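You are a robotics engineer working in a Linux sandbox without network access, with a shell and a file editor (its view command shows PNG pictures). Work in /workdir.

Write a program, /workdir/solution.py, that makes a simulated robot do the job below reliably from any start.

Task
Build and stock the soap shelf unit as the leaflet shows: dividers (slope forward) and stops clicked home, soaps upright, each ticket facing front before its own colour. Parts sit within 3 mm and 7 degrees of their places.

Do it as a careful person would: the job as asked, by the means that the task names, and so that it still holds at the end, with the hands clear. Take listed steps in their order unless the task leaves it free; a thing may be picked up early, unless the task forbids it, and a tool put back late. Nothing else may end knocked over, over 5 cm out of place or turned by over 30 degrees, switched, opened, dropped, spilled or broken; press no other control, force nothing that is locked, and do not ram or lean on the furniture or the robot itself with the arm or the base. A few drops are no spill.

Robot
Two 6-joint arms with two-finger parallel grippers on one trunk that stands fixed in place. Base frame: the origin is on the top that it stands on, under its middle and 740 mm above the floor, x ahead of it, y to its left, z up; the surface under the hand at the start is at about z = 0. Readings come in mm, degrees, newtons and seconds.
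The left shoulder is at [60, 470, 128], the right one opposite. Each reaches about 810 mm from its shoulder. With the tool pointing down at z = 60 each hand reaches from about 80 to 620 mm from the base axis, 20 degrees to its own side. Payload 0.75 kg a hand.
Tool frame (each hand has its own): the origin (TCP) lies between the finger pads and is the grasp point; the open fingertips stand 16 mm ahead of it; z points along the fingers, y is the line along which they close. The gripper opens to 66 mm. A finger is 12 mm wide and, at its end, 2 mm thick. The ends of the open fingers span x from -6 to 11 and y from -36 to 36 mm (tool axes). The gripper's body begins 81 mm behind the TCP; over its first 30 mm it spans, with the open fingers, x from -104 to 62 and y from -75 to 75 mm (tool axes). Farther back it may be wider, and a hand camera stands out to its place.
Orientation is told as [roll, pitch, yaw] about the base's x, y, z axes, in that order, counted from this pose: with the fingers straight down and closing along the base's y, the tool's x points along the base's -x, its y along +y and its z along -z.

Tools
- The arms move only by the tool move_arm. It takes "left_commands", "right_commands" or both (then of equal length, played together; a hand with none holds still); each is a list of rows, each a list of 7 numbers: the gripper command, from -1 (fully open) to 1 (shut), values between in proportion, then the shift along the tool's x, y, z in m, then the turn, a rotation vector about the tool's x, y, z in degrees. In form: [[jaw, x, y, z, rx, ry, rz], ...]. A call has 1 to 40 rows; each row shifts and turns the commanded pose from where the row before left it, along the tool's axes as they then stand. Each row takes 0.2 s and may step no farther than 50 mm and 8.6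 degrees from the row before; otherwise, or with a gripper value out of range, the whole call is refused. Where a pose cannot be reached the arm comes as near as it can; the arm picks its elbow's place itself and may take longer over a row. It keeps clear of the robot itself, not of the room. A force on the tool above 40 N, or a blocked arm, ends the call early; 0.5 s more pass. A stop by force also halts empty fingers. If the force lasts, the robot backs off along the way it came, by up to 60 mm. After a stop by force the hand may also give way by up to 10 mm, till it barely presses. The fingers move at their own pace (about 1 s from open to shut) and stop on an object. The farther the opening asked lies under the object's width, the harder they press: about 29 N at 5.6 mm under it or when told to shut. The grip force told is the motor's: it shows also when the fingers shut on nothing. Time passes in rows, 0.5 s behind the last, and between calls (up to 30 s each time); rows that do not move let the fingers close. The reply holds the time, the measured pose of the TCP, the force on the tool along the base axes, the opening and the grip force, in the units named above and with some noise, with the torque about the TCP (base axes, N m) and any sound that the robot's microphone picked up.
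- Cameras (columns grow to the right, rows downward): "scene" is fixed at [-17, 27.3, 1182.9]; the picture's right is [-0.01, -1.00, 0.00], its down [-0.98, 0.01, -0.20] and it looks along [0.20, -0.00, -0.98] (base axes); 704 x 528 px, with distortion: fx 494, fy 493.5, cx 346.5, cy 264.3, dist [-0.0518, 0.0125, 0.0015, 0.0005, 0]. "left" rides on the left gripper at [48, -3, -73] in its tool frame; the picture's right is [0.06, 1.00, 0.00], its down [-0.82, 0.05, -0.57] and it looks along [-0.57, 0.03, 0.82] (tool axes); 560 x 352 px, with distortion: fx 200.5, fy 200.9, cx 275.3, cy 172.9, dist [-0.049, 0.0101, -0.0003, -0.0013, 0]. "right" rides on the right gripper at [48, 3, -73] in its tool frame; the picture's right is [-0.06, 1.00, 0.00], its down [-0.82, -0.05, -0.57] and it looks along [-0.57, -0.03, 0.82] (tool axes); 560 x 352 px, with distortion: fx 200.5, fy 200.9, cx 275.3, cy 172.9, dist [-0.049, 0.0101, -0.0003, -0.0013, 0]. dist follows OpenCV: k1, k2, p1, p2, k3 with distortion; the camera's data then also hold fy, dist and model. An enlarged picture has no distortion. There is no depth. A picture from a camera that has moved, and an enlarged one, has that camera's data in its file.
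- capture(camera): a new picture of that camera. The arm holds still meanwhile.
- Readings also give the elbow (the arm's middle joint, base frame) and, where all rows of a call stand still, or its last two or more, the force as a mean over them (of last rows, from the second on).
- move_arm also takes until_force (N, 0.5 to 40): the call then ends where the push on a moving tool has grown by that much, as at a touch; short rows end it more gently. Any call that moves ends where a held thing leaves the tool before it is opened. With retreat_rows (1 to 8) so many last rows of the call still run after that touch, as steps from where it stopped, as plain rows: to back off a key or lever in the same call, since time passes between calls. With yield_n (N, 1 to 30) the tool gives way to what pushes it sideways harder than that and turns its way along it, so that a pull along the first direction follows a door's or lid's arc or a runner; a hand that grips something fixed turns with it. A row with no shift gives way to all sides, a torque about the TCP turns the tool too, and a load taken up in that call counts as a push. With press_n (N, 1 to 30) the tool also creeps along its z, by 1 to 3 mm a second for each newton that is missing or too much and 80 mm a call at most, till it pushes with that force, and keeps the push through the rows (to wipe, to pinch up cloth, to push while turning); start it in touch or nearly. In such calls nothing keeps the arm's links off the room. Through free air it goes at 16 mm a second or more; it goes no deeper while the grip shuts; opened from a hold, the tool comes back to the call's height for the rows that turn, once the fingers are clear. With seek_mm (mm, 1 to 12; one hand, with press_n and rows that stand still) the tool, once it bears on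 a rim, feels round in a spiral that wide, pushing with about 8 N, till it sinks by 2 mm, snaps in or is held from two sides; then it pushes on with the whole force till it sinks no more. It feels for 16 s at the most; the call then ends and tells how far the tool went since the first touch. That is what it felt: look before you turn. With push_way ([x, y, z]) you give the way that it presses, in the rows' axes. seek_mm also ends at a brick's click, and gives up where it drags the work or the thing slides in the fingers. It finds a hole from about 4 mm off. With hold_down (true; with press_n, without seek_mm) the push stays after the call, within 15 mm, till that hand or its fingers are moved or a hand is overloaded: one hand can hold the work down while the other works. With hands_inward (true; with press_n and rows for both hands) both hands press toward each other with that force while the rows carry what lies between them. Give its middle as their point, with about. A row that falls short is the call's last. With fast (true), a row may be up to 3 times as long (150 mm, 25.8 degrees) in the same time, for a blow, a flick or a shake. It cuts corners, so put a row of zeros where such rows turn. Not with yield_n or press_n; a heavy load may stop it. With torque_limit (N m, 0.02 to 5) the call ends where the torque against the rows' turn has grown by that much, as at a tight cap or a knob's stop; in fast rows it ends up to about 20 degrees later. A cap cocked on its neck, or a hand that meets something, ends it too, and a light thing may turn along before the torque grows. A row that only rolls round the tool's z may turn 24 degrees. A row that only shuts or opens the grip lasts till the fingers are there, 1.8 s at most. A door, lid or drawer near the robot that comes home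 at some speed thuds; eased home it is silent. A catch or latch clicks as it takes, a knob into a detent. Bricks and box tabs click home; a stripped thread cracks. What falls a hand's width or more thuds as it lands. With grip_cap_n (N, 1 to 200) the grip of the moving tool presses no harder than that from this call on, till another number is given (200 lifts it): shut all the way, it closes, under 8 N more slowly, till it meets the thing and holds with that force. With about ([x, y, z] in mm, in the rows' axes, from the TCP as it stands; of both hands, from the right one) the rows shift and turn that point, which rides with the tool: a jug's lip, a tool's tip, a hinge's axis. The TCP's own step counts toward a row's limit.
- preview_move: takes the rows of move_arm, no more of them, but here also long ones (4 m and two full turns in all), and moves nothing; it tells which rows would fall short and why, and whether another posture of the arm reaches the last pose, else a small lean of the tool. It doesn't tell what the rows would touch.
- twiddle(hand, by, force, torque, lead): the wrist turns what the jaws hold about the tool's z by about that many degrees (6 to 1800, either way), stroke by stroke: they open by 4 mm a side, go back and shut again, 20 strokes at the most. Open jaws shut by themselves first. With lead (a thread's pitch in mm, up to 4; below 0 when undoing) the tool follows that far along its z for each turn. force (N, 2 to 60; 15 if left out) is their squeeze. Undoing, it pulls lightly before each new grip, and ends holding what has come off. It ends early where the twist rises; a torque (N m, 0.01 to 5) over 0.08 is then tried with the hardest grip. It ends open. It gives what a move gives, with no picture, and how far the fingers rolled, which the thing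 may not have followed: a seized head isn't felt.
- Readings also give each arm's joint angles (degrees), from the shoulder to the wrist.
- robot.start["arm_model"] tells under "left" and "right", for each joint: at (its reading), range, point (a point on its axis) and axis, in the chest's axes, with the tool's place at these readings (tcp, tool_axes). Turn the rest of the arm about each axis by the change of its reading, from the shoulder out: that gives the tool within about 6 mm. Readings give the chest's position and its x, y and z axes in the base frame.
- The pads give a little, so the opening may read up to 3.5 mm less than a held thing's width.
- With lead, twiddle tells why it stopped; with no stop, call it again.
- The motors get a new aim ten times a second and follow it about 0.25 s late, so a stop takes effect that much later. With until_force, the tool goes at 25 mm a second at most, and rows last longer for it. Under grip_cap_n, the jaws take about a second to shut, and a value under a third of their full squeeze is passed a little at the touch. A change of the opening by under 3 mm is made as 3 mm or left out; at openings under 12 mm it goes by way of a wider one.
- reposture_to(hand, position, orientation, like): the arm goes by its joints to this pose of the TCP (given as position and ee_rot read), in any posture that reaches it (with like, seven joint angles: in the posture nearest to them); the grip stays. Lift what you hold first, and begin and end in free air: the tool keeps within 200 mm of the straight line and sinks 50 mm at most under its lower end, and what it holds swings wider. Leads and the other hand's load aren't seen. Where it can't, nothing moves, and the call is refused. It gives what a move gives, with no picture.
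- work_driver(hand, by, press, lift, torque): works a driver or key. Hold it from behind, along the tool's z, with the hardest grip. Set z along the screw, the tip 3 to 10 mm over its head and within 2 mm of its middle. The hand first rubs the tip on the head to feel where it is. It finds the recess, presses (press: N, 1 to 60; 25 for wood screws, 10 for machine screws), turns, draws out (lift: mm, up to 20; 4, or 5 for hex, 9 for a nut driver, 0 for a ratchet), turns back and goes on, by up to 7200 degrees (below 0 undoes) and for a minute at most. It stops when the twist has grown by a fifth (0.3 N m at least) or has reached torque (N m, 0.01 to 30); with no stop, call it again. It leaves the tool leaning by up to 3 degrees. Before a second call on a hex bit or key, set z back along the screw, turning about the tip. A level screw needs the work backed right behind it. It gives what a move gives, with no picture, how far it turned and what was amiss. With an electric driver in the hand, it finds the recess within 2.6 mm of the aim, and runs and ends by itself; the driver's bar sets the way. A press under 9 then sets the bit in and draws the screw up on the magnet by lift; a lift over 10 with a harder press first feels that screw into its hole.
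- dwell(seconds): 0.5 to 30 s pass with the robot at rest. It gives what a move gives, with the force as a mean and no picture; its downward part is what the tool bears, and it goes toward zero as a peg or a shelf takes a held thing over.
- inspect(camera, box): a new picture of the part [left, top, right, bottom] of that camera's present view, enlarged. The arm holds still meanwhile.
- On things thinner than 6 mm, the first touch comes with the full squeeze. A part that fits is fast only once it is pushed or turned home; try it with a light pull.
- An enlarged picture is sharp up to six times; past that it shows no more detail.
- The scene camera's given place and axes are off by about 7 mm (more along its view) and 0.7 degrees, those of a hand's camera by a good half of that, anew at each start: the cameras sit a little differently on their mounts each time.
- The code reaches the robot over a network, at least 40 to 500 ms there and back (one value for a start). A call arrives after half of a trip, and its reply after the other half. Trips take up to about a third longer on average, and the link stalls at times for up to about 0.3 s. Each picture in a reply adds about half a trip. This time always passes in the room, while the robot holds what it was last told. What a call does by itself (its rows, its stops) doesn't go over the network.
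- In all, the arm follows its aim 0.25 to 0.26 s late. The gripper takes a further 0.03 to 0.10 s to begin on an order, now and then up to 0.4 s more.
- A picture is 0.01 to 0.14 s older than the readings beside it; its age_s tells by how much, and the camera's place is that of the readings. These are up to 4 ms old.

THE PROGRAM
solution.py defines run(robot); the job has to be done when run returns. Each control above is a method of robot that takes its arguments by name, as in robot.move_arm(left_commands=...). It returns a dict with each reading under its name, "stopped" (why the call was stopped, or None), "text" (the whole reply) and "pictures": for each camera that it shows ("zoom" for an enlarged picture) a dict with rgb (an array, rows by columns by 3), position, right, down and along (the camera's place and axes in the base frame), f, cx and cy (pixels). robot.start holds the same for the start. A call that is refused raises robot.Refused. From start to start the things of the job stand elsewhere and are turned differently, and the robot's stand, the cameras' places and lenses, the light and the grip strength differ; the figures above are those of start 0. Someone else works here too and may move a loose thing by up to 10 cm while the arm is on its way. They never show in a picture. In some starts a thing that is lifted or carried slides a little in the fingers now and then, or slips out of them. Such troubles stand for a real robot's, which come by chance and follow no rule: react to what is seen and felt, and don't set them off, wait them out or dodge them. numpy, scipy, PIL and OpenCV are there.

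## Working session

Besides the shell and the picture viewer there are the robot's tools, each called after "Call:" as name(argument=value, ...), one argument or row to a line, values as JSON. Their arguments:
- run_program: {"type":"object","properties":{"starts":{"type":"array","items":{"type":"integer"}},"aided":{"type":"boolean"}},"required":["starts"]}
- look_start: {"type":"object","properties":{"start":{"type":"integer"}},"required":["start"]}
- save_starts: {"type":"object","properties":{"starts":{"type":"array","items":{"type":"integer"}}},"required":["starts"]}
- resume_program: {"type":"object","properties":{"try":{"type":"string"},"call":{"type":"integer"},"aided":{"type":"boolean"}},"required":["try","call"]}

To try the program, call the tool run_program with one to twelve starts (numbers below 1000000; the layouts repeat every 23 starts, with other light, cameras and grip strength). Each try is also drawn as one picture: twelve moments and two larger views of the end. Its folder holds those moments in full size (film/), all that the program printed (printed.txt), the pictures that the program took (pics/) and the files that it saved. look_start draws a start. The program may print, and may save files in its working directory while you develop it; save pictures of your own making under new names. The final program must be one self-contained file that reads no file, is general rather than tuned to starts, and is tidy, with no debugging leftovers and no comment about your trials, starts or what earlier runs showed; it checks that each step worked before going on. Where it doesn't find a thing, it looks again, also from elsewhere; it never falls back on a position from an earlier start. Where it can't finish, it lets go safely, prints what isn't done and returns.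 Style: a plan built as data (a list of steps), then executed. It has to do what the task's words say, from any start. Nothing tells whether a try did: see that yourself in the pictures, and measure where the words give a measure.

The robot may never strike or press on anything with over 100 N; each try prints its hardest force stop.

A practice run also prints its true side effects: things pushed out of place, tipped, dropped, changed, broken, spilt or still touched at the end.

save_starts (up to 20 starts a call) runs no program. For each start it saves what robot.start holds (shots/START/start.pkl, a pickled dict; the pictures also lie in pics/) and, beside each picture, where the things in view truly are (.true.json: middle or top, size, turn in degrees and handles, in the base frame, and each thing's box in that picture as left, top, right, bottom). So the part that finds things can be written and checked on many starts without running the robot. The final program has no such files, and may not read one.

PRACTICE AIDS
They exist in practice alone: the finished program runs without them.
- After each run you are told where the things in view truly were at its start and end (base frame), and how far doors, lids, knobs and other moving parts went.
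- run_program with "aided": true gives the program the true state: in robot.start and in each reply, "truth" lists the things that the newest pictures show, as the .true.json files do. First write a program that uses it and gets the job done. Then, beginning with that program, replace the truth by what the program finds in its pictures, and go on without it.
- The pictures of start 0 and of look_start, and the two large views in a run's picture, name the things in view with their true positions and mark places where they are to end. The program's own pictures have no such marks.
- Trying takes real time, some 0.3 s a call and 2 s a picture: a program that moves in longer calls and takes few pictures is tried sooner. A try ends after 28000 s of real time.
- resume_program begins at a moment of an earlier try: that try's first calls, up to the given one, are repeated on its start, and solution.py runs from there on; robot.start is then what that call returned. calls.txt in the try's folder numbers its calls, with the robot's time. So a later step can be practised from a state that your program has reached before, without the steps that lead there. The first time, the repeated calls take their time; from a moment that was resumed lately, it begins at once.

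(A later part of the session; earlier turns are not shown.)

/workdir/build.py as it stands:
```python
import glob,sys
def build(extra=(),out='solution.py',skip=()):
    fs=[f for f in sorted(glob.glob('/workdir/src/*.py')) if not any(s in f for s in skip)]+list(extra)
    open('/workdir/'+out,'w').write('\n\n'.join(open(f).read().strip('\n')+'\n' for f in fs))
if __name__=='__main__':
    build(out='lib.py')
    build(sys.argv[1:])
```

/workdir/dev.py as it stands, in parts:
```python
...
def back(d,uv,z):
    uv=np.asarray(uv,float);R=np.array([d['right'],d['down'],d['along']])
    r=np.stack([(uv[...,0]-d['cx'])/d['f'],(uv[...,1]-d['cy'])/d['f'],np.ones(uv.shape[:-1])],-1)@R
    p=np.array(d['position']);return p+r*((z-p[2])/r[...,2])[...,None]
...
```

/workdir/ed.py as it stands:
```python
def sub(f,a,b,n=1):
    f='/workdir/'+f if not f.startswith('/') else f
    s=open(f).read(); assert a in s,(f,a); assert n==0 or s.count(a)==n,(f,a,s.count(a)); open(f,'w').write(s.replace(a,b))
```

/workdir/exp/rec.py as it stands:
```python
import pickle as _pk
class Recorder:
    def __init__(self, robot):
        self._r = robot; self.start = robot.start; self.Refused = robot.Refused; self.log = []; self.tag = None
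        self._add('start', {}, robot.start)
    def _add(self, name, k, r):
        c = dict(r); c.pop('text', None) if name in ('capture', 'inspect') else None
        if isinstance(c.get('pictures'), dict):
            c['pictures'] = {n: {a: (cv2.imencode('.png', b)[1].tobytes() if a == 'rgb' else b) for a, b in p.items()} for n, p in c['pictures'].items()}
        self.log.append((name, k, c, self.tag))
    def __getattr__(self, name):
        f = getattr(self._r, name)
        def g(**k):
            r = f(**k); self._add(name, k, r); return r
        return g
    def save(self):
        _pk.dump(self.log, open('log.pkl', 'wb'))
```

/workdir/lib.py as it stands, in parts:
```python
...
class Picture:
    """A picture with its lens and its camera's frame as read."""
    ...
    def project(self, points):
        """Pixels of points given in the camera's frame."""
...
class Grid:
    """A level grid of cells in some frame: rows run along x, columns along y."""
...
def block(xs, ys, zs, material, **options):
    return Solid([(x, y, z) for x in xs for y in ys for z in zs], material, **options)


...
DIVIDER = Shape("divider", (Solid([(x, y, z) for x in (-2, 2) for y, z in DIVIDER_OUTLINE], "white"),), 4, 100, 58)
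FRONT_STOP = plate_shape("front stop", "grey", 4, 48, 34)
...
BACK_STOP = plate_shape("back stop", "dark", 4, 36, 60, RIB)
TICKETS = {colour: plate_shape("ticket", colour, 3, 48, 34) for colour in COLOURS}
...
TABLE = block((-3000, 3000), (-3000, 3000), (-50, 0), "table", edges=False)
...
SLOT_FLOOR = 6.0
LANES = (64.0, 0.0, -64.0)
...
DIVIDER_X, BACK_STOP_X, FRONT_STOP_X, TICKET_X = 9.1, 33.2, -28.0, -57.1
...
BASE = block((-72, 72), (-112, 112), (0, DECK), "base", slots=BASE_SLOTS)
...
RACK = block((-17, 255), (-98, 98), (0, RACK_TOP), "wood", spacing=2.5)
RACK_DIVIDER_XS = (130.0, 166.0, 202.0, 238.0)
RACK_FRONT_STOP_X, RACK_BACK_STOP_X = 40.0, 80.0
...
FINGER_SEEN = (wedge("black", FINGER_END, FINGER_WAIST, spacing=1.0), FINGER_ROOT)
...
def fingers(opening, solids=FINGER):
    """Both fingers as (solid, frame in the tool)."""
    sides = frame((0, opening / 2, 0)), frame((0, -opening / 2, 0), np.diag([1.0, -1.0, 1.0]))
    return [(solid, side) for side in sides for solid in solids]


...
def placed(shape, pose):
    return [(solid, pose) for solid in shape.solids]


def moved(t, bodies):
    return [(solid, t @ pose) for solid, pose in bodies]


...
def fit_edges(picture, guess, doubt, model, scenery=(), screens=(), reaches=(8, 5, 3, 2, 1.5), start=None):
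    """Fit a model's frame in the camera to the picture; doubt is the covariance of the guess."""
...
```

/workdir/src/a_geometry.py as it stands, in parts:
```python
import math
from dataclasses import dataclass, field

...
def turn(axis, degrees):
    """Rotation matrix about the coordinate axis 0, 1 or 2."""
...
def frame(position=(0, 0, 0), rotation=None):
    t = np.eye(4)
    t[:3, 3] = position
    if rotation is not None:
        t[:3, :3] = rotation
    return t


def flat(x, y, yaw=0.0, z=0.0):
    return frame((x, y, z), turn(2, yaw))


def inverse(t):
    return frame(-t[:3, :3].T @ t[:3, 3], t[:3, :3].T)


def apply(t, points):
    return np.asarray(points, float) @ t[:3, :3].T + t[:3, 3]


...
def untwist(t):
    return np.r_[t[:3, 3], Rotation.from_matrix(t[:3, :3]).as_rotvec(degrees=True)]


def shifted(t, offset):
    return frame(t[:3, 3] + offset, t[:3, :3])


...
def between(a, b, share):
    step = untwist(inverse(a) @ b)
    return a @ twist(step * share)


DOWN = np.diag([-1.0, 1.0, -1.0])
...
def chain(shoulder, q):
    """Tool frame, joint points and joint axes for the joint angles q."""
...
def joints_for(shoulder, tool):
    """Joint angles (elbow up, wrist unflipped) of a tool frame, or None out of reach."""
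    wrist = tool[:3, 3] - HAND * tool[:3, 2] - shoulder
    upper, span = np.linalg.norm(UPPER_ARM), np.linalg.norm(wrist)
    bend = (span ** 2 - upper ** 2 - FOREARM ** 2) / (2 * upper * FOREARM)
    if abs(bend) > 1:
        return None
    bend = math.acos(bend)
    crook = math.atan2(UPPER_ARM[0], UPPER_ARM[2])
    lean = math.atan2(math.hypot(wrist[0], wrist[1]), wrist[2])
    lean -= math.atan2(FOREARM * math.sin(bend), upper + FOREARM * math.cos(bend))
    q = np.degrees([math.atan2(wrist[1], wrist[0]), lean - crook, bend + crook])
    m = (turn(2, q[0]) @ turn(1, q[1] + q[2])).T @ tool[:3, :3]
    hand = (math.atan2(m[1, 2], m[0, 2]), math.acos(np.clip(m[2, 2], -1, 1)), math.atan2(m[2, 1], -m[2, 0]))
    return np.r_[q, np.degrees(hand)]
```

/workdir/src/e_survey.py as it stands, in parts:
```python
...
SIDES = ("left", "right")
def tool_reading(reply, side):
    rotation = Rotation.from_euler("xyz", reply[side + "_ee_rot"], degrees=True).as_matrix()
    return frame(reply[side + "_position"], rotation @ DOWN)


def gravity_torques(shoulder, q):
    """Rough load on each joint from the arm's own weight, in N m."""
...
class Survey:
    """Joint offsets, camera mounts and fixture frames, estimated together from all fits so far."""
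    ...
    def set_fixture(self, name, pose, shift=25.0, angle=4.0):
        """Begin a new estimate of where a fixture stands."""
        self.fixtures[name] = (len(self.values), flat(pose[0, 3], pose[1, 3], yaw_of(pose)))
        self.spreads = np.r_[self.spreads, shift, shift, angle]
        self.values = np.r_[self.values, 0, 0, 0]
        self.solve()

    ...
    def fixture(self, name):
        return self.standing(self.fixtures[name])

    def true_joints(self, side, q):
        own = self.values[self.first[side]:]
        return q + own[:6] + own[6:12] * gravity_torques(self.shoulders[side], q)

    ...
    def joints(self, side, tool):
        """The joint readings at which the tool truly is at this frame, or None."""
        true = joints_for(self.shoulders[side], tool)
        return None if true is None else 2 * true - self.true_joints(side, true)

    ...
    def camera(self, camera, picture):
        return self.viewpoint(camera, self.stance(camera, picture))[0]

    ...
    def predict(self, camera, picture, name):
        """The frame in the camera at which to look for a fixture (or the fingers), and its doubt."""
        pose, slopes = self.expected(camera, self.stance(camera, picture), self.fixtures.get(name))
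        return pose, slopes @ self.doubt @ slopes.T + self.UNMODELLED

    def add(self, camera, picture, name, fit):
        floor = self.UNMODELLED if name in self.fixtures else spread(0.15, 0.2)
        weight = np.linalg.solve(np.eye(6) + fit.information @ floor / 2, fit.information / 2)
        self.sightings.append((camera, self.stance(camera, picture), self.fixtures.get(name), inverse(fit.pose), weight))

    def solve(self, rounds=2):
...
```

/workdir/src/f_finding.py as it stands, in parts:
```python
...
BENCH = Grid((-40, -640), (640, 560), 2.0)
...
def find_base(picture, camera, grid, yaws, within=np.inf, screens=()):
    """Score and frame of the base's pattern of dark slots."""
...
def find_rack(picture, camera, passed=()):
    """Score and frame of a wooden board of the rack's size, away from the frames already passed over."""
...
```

View /workdir/m1.png

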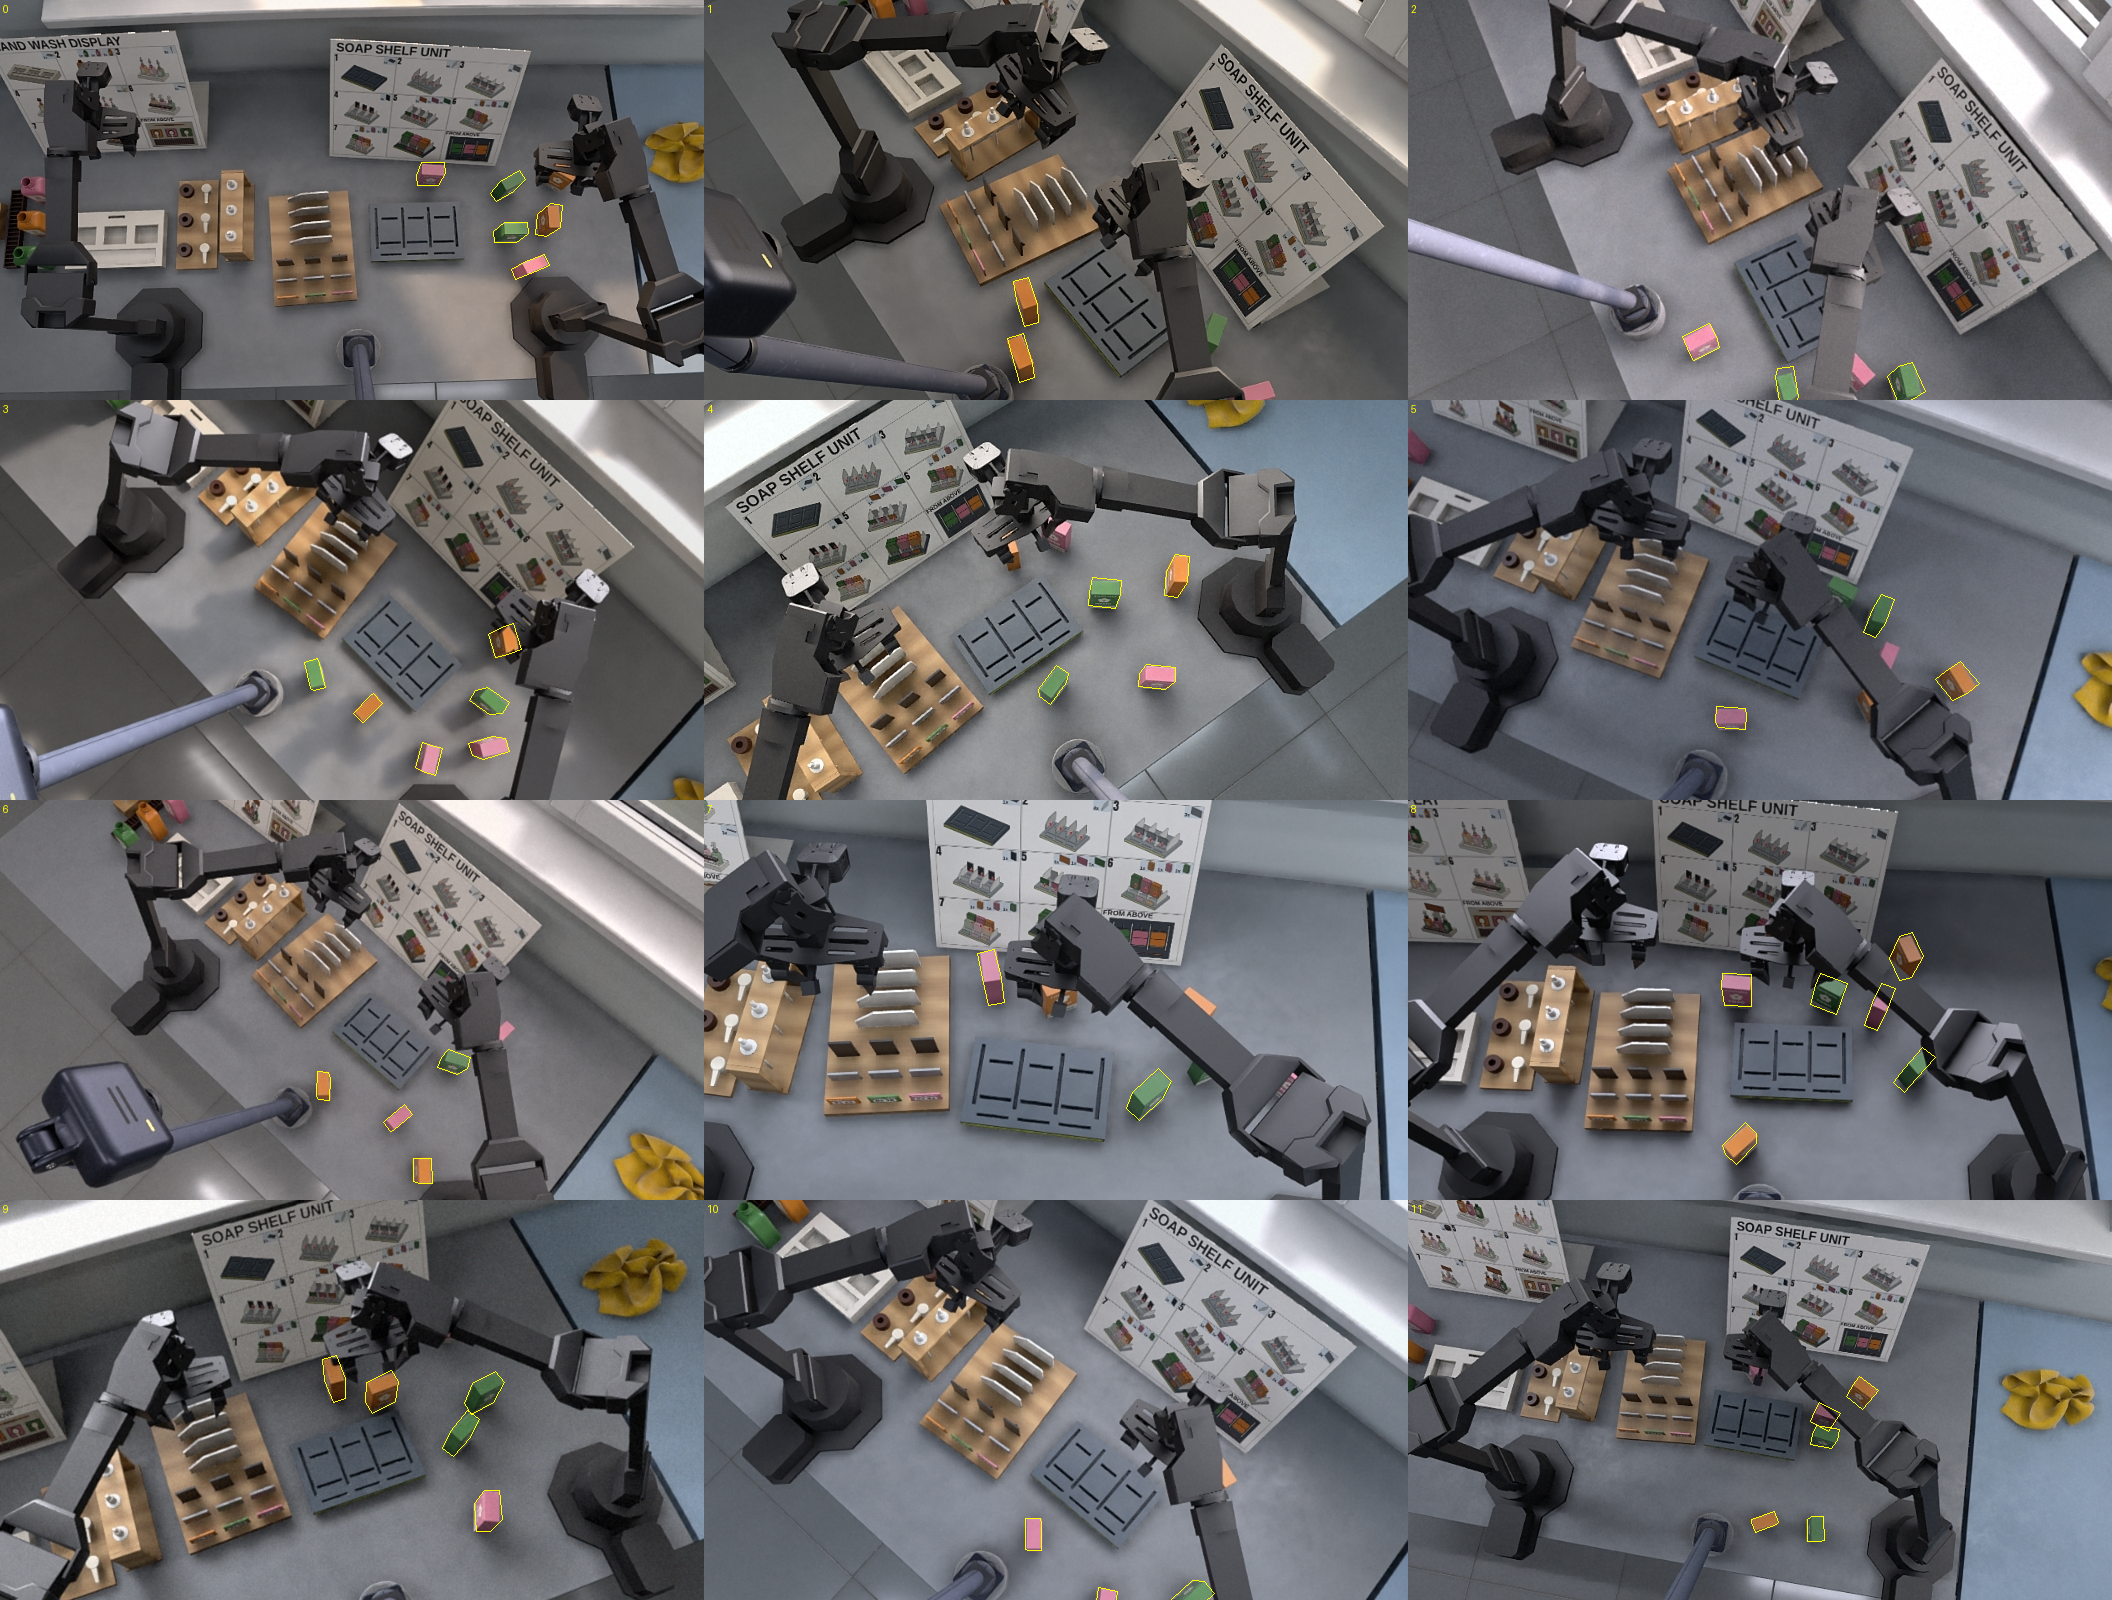

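```bash
cd /workdir
cat > src/g_arm.py <<'E'
# ---------------------------------------------------------------- moving one arm

WIDEST = 66.0


def tool_at(position, yaw=0.0, tilt=0.0):
    """A tool frame pointing down; a tilt leans the wrist toward the hand camera's side."""
    return frame(position, turn(2, yaw) @ turn(1, -tilt) @ DOWN)


class Arm:
    """One arm, led ahead of its wanted joint angles by as much as friction holds each joint back."""

    SLACK = np.array([0.12, 0.9, 0.5, 0.2, 0.3, 0.2])
    SCATTER = np.array([0.05, 0.3, 0.12, 0.1, 0.1, 0.12])
    SAG = np.array([0, -0.22, 0, 0, 0, 0])
    CHOICES = [np.flatnonzero([number >> joint & 1 for joint in range(6)]) for number in range(1, 64)]

    def __init__(self, robot, survey, side):
        self.robot, self.survey, self.side = robot, survey, side
        self.shoulder = survey.shoulders[side]
        self.outward = 1 if side == "left" else -1
        self.sounds = ""
        self.read(robot.start)
        self.aim, self.opening = self.q.copy(), WIDEST
        self.leads = np.array([-self.SLACK, self.SLACK]) - self.sag(self.q)

    def read(self, reply):
        self.reply = reply
        self.width = reply[self.side + "_gripper_width"]
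        self.q = joints_for(self.shoulder, tool_reading(reply, self.side))

    @property
    def tool(self):
        return self.survey.tool(self.side, self.q)

    def sag(self, q):
        return self.SAG * gravity_torques(self.shoulder, q)

    def led(self, q, way):
        """The command under which the joints arrive at q, each moving its way (-1 to 1)."""
        return q + self.sag(q) + self.leads.mean(0) + way * (self.leads[1] - self.leads[0]) / 2

    def line(self, tool, step=12.0, start=None):
        """Joint angles along the straight way to a tool frame."""
        start = self.tool if start is None else start
        count = int(np.linalg.norm(tool[:3, 3] - start[:3, 3]) / step) + 1
        return [self.survey.joints(self.side, between(start, tool, (i + 1) / count)) for i in range(count)]

    def rows(self, aims):
        """The rows that take the command through these joint angles, each with the angles at its end."""
        rows, last = [], self.aim
        for aim in aims:
            for count in itertools.count(1):
                stops = [last + (aim - last) * i / count for i in range(count + 1)]
                tools = [chain(self.shoulder, q)[0] for q in stops]
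                steps = np.array([untwist(inverse(a) @ b) for a, b in zip(tools, tools[1:])])
                if np.linalg.norm(steps[:, :3], axis=1).max() < 40 and np.linalg.norm(steps[:, 3:], axis=1).max() < 8.4:
                    break
            jaw = 1 - 2 * self.opening / WIDEST
            rows += [[jaw, *(step[:3] / 1000).tolist(), *step[3:].tolist()] for step in steps]
            last = aim
        return rows

    def command(self, aims, **options):
        """Send the command through these joint angles; False if the robot cut the move short."""
        rows = self.rows(aims)
        for first in range(0, len(rows), 40):
            self.read(self.robot.move_arm(**{self.side + "_commands": rows[first:first + 40]}, **options))
            self.sounds += str(self.reply.get("sound", ""))
            if self.reply["stopped"] or "out of reach" in self.reply["text"]:
                self.aim = self.led(self.q, 0)
                return False
        self.aim = aims[-1]
        return True

    def follow(self, path, learn=True, **options):
        """Move through joint angles, and learn the leads from where the joints come to rest."""
        aims, last, way = [], self.q, np.zeros(6)
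        for q in path:
            moving = np.abs(q - last) > 0.02
            turned = np.where(moving, np.sign(q - last), way)
            if np.any(turned != way):
                aims.append(self.led(last, 0.8 * turned + 0.2 * way))
            last, way = q, turned
            aims.append(self.led(q, way))
        if not self.command(aims + aims[-1:], **options):
            return False
        if learn:
            self.leads += np.clip(last - self.q, -1.5, 1.5) * np.abs(way) * (0.55 + 0.25 * np.outer([-1, 1], way))
            self.leads[0] = np.minimum(self.leads[0], self.leads[1] - self.SLACK * 0.6)
        return True

    def go(self, tool, step=12.0, **options):
        return self.follow(self.line(tool, step), **options)

    def miss(self, tool, point):
        """Shift (of a point of the tool) and turn, in the robot's axes, still wanting to a tool frame."""
        now = self.tool
        turned = Rotation.from_matrix(tool[:3, :3] @ now[:3, :3].T).as_rotvec(degrees=True)
        return np.r_[apply(tool, point) - apply(now, point), turned]

    def correction(self, tool, point, slack):
        """The small move of as few joints as pays, toward a tool frame."""
        now, points, axes = chain(self.shoulder, self.survey.true_joints(self.side, self.q))
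        slopes = np.vstack([np.radians(np.cross(axes, apply(now, point) - points)).T, axes.T]) / slack[:, None]
        miss, best = self.miss(tool, point) / slack, (np.inf, None)
        for joints in self.CHOICES:
            step = np.zeros(6)
            step[joints] = np.linalg.lstsq(slopes[:, joints], miss, rcond=None)[0]
            cost = np.sum((slopes @ step - miss) ** 2) + np.sum((slopes[:, joints] * self.SCATTER[joints]) ** 2)
            if cost < best[0]:
                best = (cost, step)
        return self.q + best[1]

    def settle(self, tool, point, slack, tries=6):
        """Correct until a point of the tool is where it should be, within a slack for each shift and turn."""
        slack = np.array(slack, float)
        for _ in range(tries):
            if np.all(np.abs(self.miss(tool, point)) < slack):
                return True
            self.follow([self.correction(tool, point, slack)])
        return bool(np.all(np.abs(self.miss(tool, point)) < slack))

    def set_jaw(self, opening, **options):
        self.opening = float(np.clip(opening, 0, WIDEST))
        self.command([self.led(self.q, 0)] * 4, **options)

    def park(self):
        """Draw the hand up and in, then swing it out to its own side."""
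        parked = joints_for(self.shoulder, tool_at((300, 520 * self.outward, 250), 10 * self.outward))
        self.follow([np.r_[self.q[0], parked[1:5], self.q[5]], parked])
E
cat > src/h_room.py <<'E'
# ---------------------------------------------------------------- what stands where

@dataclass(eq=False)
class Part:
    """A part with its holder (a fixture, a hand or the table) and its frame in the holder's."""
    shape: Shape
    holder: str
    pose: np.ndarray


FIXTURES = {"base": BASE, "rack": RACK}
HERE = np.eye(4)
BACKDROP = (block((-900, 900), (-900, 900), (300, 350), "table", edges=False), HERE)


def racked_parts():
    rows = [(DIVIDER, x, 0.0) for x in RACK_DIVIDER_XS]
    rows += [(shape, x, y) for shape, x in ((FRONT_STOP, RACK_FRONT_STOP_X), (BACK_STOP, RACK_BACK_STOP_X)) for y in LANES]
    rows += [(TICKETS[colour], 0.0, y) for colour, y in zip(("orange", "green", "pink"), LANES)]
    return [Part(shape, "rack", flat(x, y, 0, SLOT_FLOOR)) for shape, x, y in rows]


class Room:
    """The robot's picture of the bench, kept up to date from its cameras."""

    def __init__(self, robot):
        self.robot = robot
        self.survey = Survey(robot.start)
        self.arms = {side: Arm(robot, self.survey, side) for side in SIDES}
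        self.parts = []

    def frame_of(self, holder):
        if holder in self.arms:
            return self.arms[holder].tool
        return self.survey.fixture(holder) if holder in FIXTURES else HERE

    def pose_of(self, part):
        return self.frame_of(part.holder) @ part.pose

    def bodies_on(self, holder, without=None):
        """A holder's own body and its parts, in the holder's frame."""
        own = [(FIXTURES[holder], HERE)] if holder in FIXTURES else []
        return own + [body for part in self.parts if part.holder == holder and part is not without
                      for body in placed(part.shape, part.pose)]

    def bodies(self, holders, without=None):
        return [body for holder in holders if holder in self.survey.fixtures or holder not in FIXTURES
                for body in moved(self.frame_of(holder), self.bodies_on(holder, without))]

    def hand_screens(self, camera, without=None):
        """The fingers and what they hold, in their own camera's frame."""
        if camera not in self.arms:
            return []
        bodies = fingers(self.arms[camera].width) + self.bodies_on(camera, without)
        return moved(inverse(self.survey.mount(camera)), bodies)

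    def capture(self, camera):
        return Picture(self.robot.capture(camera=camera)["pictures"][camera])

    def zoom(self, camera, picture, points, margin=6):
        """An enlarged picture of the points (camera's frame) of a wide one."""
        pixels = picture.project(points)
        low = np.clip(pixels.min(0) - margin, 0, picture.size - 24)
        high = np.clip(pixels.max(0) + margin, low + 24, picture.size)
        return Picture(self.robot.inspect(camera=camera, box=[int(v) for v in (*low, *high)])["pictures"]["zoom"])

    def fit_fixture(self, camera, picture, name, start=None):
        guess, doubt = self.survey.predict(camera, picture, name)
        others = self.bodies([holder for holder in (*FIXTURES, "table") if holder != name])
        scenery = [(TABLE, HERE)] + moved(inverse(self.frame_of(name)), others)
        centre = np.linalg.norm(guess[:3, 3])
        reach = np.clip(3 * math.sqrt(np.trace(doubt[:3, :3])) * picture.focal[0] / centre, 4, 20)
        reaches = (reach, reach, reach / 1.5, reach / 2, 3, 2, 1.5, 1.5) if reach > 5 else (4, 3, 2, 1.5)
        return fit_edges(picture, guess, 4 * doubt, self.bodies_on(name), scenery, self.hand_screens(camera), reaches, start)

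    def note(self, camera, picture, name, fit):
        self.survey.add(camera, picture, name, fit)
        self.survey.solve()

    def fit_fingers(self, side, wide):
        """Learn how the camera sits on the hand from the fingertips."""
        model, mount = fingers(self.arms[side].width, FINGER_SEEN), self.survey.mount(side)
        tips = np.concatenate([apply(pose, solid.corners[solid.corners[:, 2] > 0]) for solid, pose in model])
        picture = self.zoom(side, wide, apply(inverse(mount), tips), 40)
        guess, doubt = self.survey.predict(side, picture, "fingers")
        fits = [fit_edges(picture, guess, doubt, model, [BACKDROP], [], (24, 16, 10, 6, 4, 3, 2, 2), guess @ frame((x, y, 0)))
                for x, y in ((0, 0), (4, 0), (-4, 0), (0, 4), (0, -4))]
        fit = max(fits, key=lambda fit: fit.seen)
        if fit.share > 0.6:
            self.note(side, picture, "fingers", fit)
        return fit
E
sed -i 's/^import math$/import itertools\nimport math/; s/^from dataclasses import dataclass, field/from dataclasses import dataclass/' src/a_geometry.py
python3 - <<'E'
from ed import sub
sub('src/a_geometry.py','''    if abs(bend) > 1:
        return None
    bend = math.acos(bend)
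''','''    bend = math.acos(np.clip(bend, -1, 1))
''')
sub('src/a_geometry.py','of a tool frame, or None out of reach."""','of a tool frame; out of reach, the elbow is straight."""')
sub('src/e_survey.py','''        true = joints_for(self.shoulders[side], tool)
        return None if true is None else 2 * true - self.true_joints(side, true)''','''        true = joints_for(self.shoulders[side], tool)
        return 2 * true - self.true_joints(side, true)''')
sub('src/e_survey.py','at this frame, or None."""','at this frame."""')
E
cat > exp/e4.py <<'E'
LOG=open('log.txt','w')
def say(*a):
    LOG.write(' '.join(np.array2string(np.asarray(x),precision=2,suppress_small=True) if isinstance(x,np.ndarray) else f'{x:.2f}' if isinstance(x,float) else str(x) for x in a)+'\n');LOG.flush()
def run(robot):
    robot=Recorder(robot)
    try: body(robot)
    finally: robot.save()
def body(robot):
    R=Room(robot);S=R.survey;A=R.arms;h='left';a=A[h]
    def snap(tag):
        robot.tag=(tag,pickle_state());
    def pickle_state(): return dict(mount=S.mount(h),tool=a.tool,base=S.fixture('base'),rack=S.fixture('rack'),width=a.width,parts=[(p.shape.kind,p.holder,p.pose) for p in R.parts])
    for x in A.values(): x.park()
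    p=R.capture('scene')
    S.set_fixture('base',find_base(p,p.pose,BENCH,np.arange(-20,21,2))[1]);S.set_fixture('rack',find_rack(p,p.pose)[1]);R.parts=racked_parts()
    for n in FIXTURES:
        z=R.zoom('scene',p,apply(inverse(p.pose)@S.fixture(n),FIXTURES[n].corners),14);f=R.fit_fixture('scene',z,n,inverse(z.pose)@S.fixture(n) if n=='base' else inverse(z.pose)@S.fixtures[n][1]);R.note('scene',z,n,f);say(n,f.seen,f.share)
    def look(n,first=False,zoom=None):
        snap(n);w=R.capture(h);st=None
        if first:
            f=R.fit_fingers(h,w);say('fingers',f.seen,f.share,S.mount(h)[:3,3])
            cam=inverse(S.fixture('base'))@S.camera(h,w)
            st=inverse(cam)@find_base(w,cam,Grid((-130,-170),(130,170),2),np.arange(-12,13,2),31,R.hand_screens(h))[1]
        g=S.predict(h,w,n)[0];f=R.fit_fixture(h,w,n,st);say('look',n,untwist(inverse(g)@f.pose),f.seen,f.share)
        R.note(h,w,n,f)
        if zoom is not None: R.zoom(h,w,apply(inverse(S.mount(h)),zoom),10)
        return S.camera(h,w)@f.pose
    def travel(T,z=170):
        up=shifted(a.tool,(0,0,max(0,z-a.tool[2,3])));over=shifted(T,(0,0,max(0,z-T[2,3])))
        a.follow(a.line(up,30)+[S.joints(h,over)]*2+a.line(T,25,over));say('travel',a.miss(T,(0,0,0)))
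    c=S.fixture('base')[:3,3]
    for k,(dx,dy,z,yaw,tilt) in enumerate([(0,70,130,-80,10),(-20,80,110,0,0),(-30,70,110,-45,20)]):
        travel(tool_at((c[0]+dx,c[1]+dy,z),yaw,tilt),130);look('base',k==0)
    def st(tag,T,pt):
        say(tag,'miss',a.miss(T,pt),'aim-q',a.aim-a.q,'w',a.width,'F',np.array(a.reply['left_ft_force']),[l for l in a.reply['text'].split('\n') if not l.startswith(('left_','right_','chest','time','left joints'))])
    def settle(T,pt,sl,n=6):
        for i in range(n):
            if a.settle(T,pt,sl,1):break
            st(' settle',T,pt)
        st(' settled',T,pt)
    for part,target,gz in((R.parts[0],flat(DIVIDER_X,96,90,6),52),(R.parts[4],flat(FRONT_STOP_X,64,0,6),32),(R.parts[7],flat(BACK_STOP_X,64,0,6),56),(R.parts[11],flat(TICKET_X,64,0,6),32)):
        G=tool_at((0,0,gz),-90);foot=inverse(G)[:3,3];box=[[x,y,z] for x in(0,55) for y in(-25,25) for z in(-5,50)]
        a.opening=18
        travel(shifted(R.pose_of(part)@G,(0,0,60)),150);L=look('rack');R.fit_fingers(h,R.capture(h))
        T=L@part.pose@G;a.go(shifted(T,(0,0,28)));L=look('rack');T=L@part.pose@G
        a.go(T,8);st('down',T,(0,0,0));settle(T,(0,0,0),(.7,.7,1.5,1.2,1.2,.7));L=look('rack',zoom=box)
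        src=L@part.pose;T=a.tool;a.set_jaw(0);st('shut',T,(0,0,0));part.holder,part.pose=h,inverse(a.tool)@src;say('held',untwist(G@part.pose));look('rack',zoom=box)
        for dz in(5,12,40):
            a.go(shifted(T,(0,0,dz)),6);st('lift',shifted(T,(0,0,dz)),foot)
        look('rack',zoom=box)
        P=part.pose.copy();P[1,3]=0;part.pose=inverse(G);part.pose[[0,2],3]=P[[0,2],3];G=inverse(part.pose);foot=part.pose[:3,3]
        travel(shifted(S.fixture('base')@target@G,(0,0,60 if part.shape is not DIVIDER else 30)),150);L=look('base',zoom=box)
        T=L@target@G;a.go(shifted(T,(0,0,15)));settle(shifted(T,(0,0,14)),foot,(.8,.8,1.5,1,1,.6));L=look('base',zoom=box);T=L@target@G
        settle(shifted(T,(0,0,13)),foot,(.5,.5,1.2,1,1,.4));look('base',zoom=box)
        a.go(shifted(T,(0,0,6)),4,learn=False);st('enter',T,foot);look('base',zoom=box)
        if a.miss(T,foot)[2]>-9:
            for dz in(2,-2,-6,-10,-15,-20,-26,-32,-40):
                ok=a.follow([S.joints(h,shifted(T,(0,0,dz)))],learn=False);st('push %d'%dz,T,foot)
                if 'click' in a.reply['text'] or not ok or (part.shape.kind=='ticket' and dz<-5):break
            look('base',zoom=box)
        a.set_jaw(16);st('open',T,foot);part.holder,part.pose='base',target;look('base',zoom=box)
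        a.go(shifted(T,(0,0,50)));look('base')
    a.park();snap('end');p=R.capture('scene');R.zoom('scene',p,apply(inverse(p.pose)@S.fixture('base'),BASE.corners),20)
    say(S.values[:18],S.fixture('base')[:3,3],S.fixture('rack')[:3,3])
E
python3 build.py exp/rec.py exp/e4.py; python3 -c "import lib"
```

```text
(no output)
```

Call:
run_program(
  starts=[4],
  aided=true,
)

```text
start 4: the program ran to its end; ended at 217 s after 210 calls; force stops 3, the hardest at 48 N; side effects: none; picture: runs/006_start4/film.png
truly, at the start (base frame, mm): green price ticket middle [204.0, 184.0, 23.0], turned -84.0 degrees; green soap carton middle [148.0, -48.0, 42.0], turned -72.0 degrees; green soap carton middle [242.0, -231.0, 42.0], turned -126.0 degrees; pink price ticket middle [211.0, 120.0, 23.0], turned -84.0 degrees; pink soap carton middle [51.0, -216.0, 42.0], turned -129.0 degrees; pink soap carton middle [402.0, -229.0, 42.0], turned 28.0 degrees; orange price ticket middle [197.0, 248.0, 23.0], turned -84.0 degrees; orange soap carton middle [191.0, -372.0, 42.0], turned 143.0 degrees; orange soap carton middle [426.0, -133.0, 42.0], turned 161.0 degrees; divider middle [333.0, 198.0, 35.0], turned -174.0 degrees; divider middle [369.0, 201.0, 35.0], turned -174.0 degrees; divider middle [405.0, 205.0, 35.0], turned -174.0 degrees; divider middle [441.0, 209.0, 35.0], turned -174.0 degrees; front stop middle [237.0, 252.0, 23.0], turned -84.0 degrees; back stop middle [284.0, 257.0, 36.0], turned -84.0 degrees; front stop middle [244.0, 188.0, 23.0], turned -84.0 degrees
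truly, at the end (base frame, mm): green price ticket middle [226.0, 14.0, 26.0], turned -90.0 degrees; green soap carton middle [148.0, -48.0, 42.0], turned -72.0 degrees; green soap carton middle [242.0, -231.0, 42.0], turned -126.0 degrees; pink price ticket middle [210.0, 120.0, 23.0], turned -84.0 degrees; pink soap carton middle [51.0, -216.0, 42.0], turned -129.0 degrees; pink soap carton middle [402.0, -229.0, 42.0], turned 28.0 degrees; orange price ticket middle [195.0, 247.0, 23.0], turned -84.0 degrees; orange soap carton middle [191.0, -372.0, 42.0], turned 143.0 degrees; orange soap carton middle [426.0, -133.0, 42.0], turned 161.0 degrees; divider middle [292.0, 46.0, 38.0], turned -90.0 degrees; divider middle [368.0, 202.0, 35.0], turned -174.0 degrees; divider middle [403.0, 206.0, 35.0], turned -174.0 degrees; divider middle [439.0, 210.0, 35.0], turned -174.0 degrees; front stop middle [255.0, 14.0, 26.0], turned -90.0 degrees; back stop middle [323.0, 14.0, 39.0], turned -90.0 degrees; front stop middle [242.0, 188.0, 23.0], turned -84.0 degrees
```

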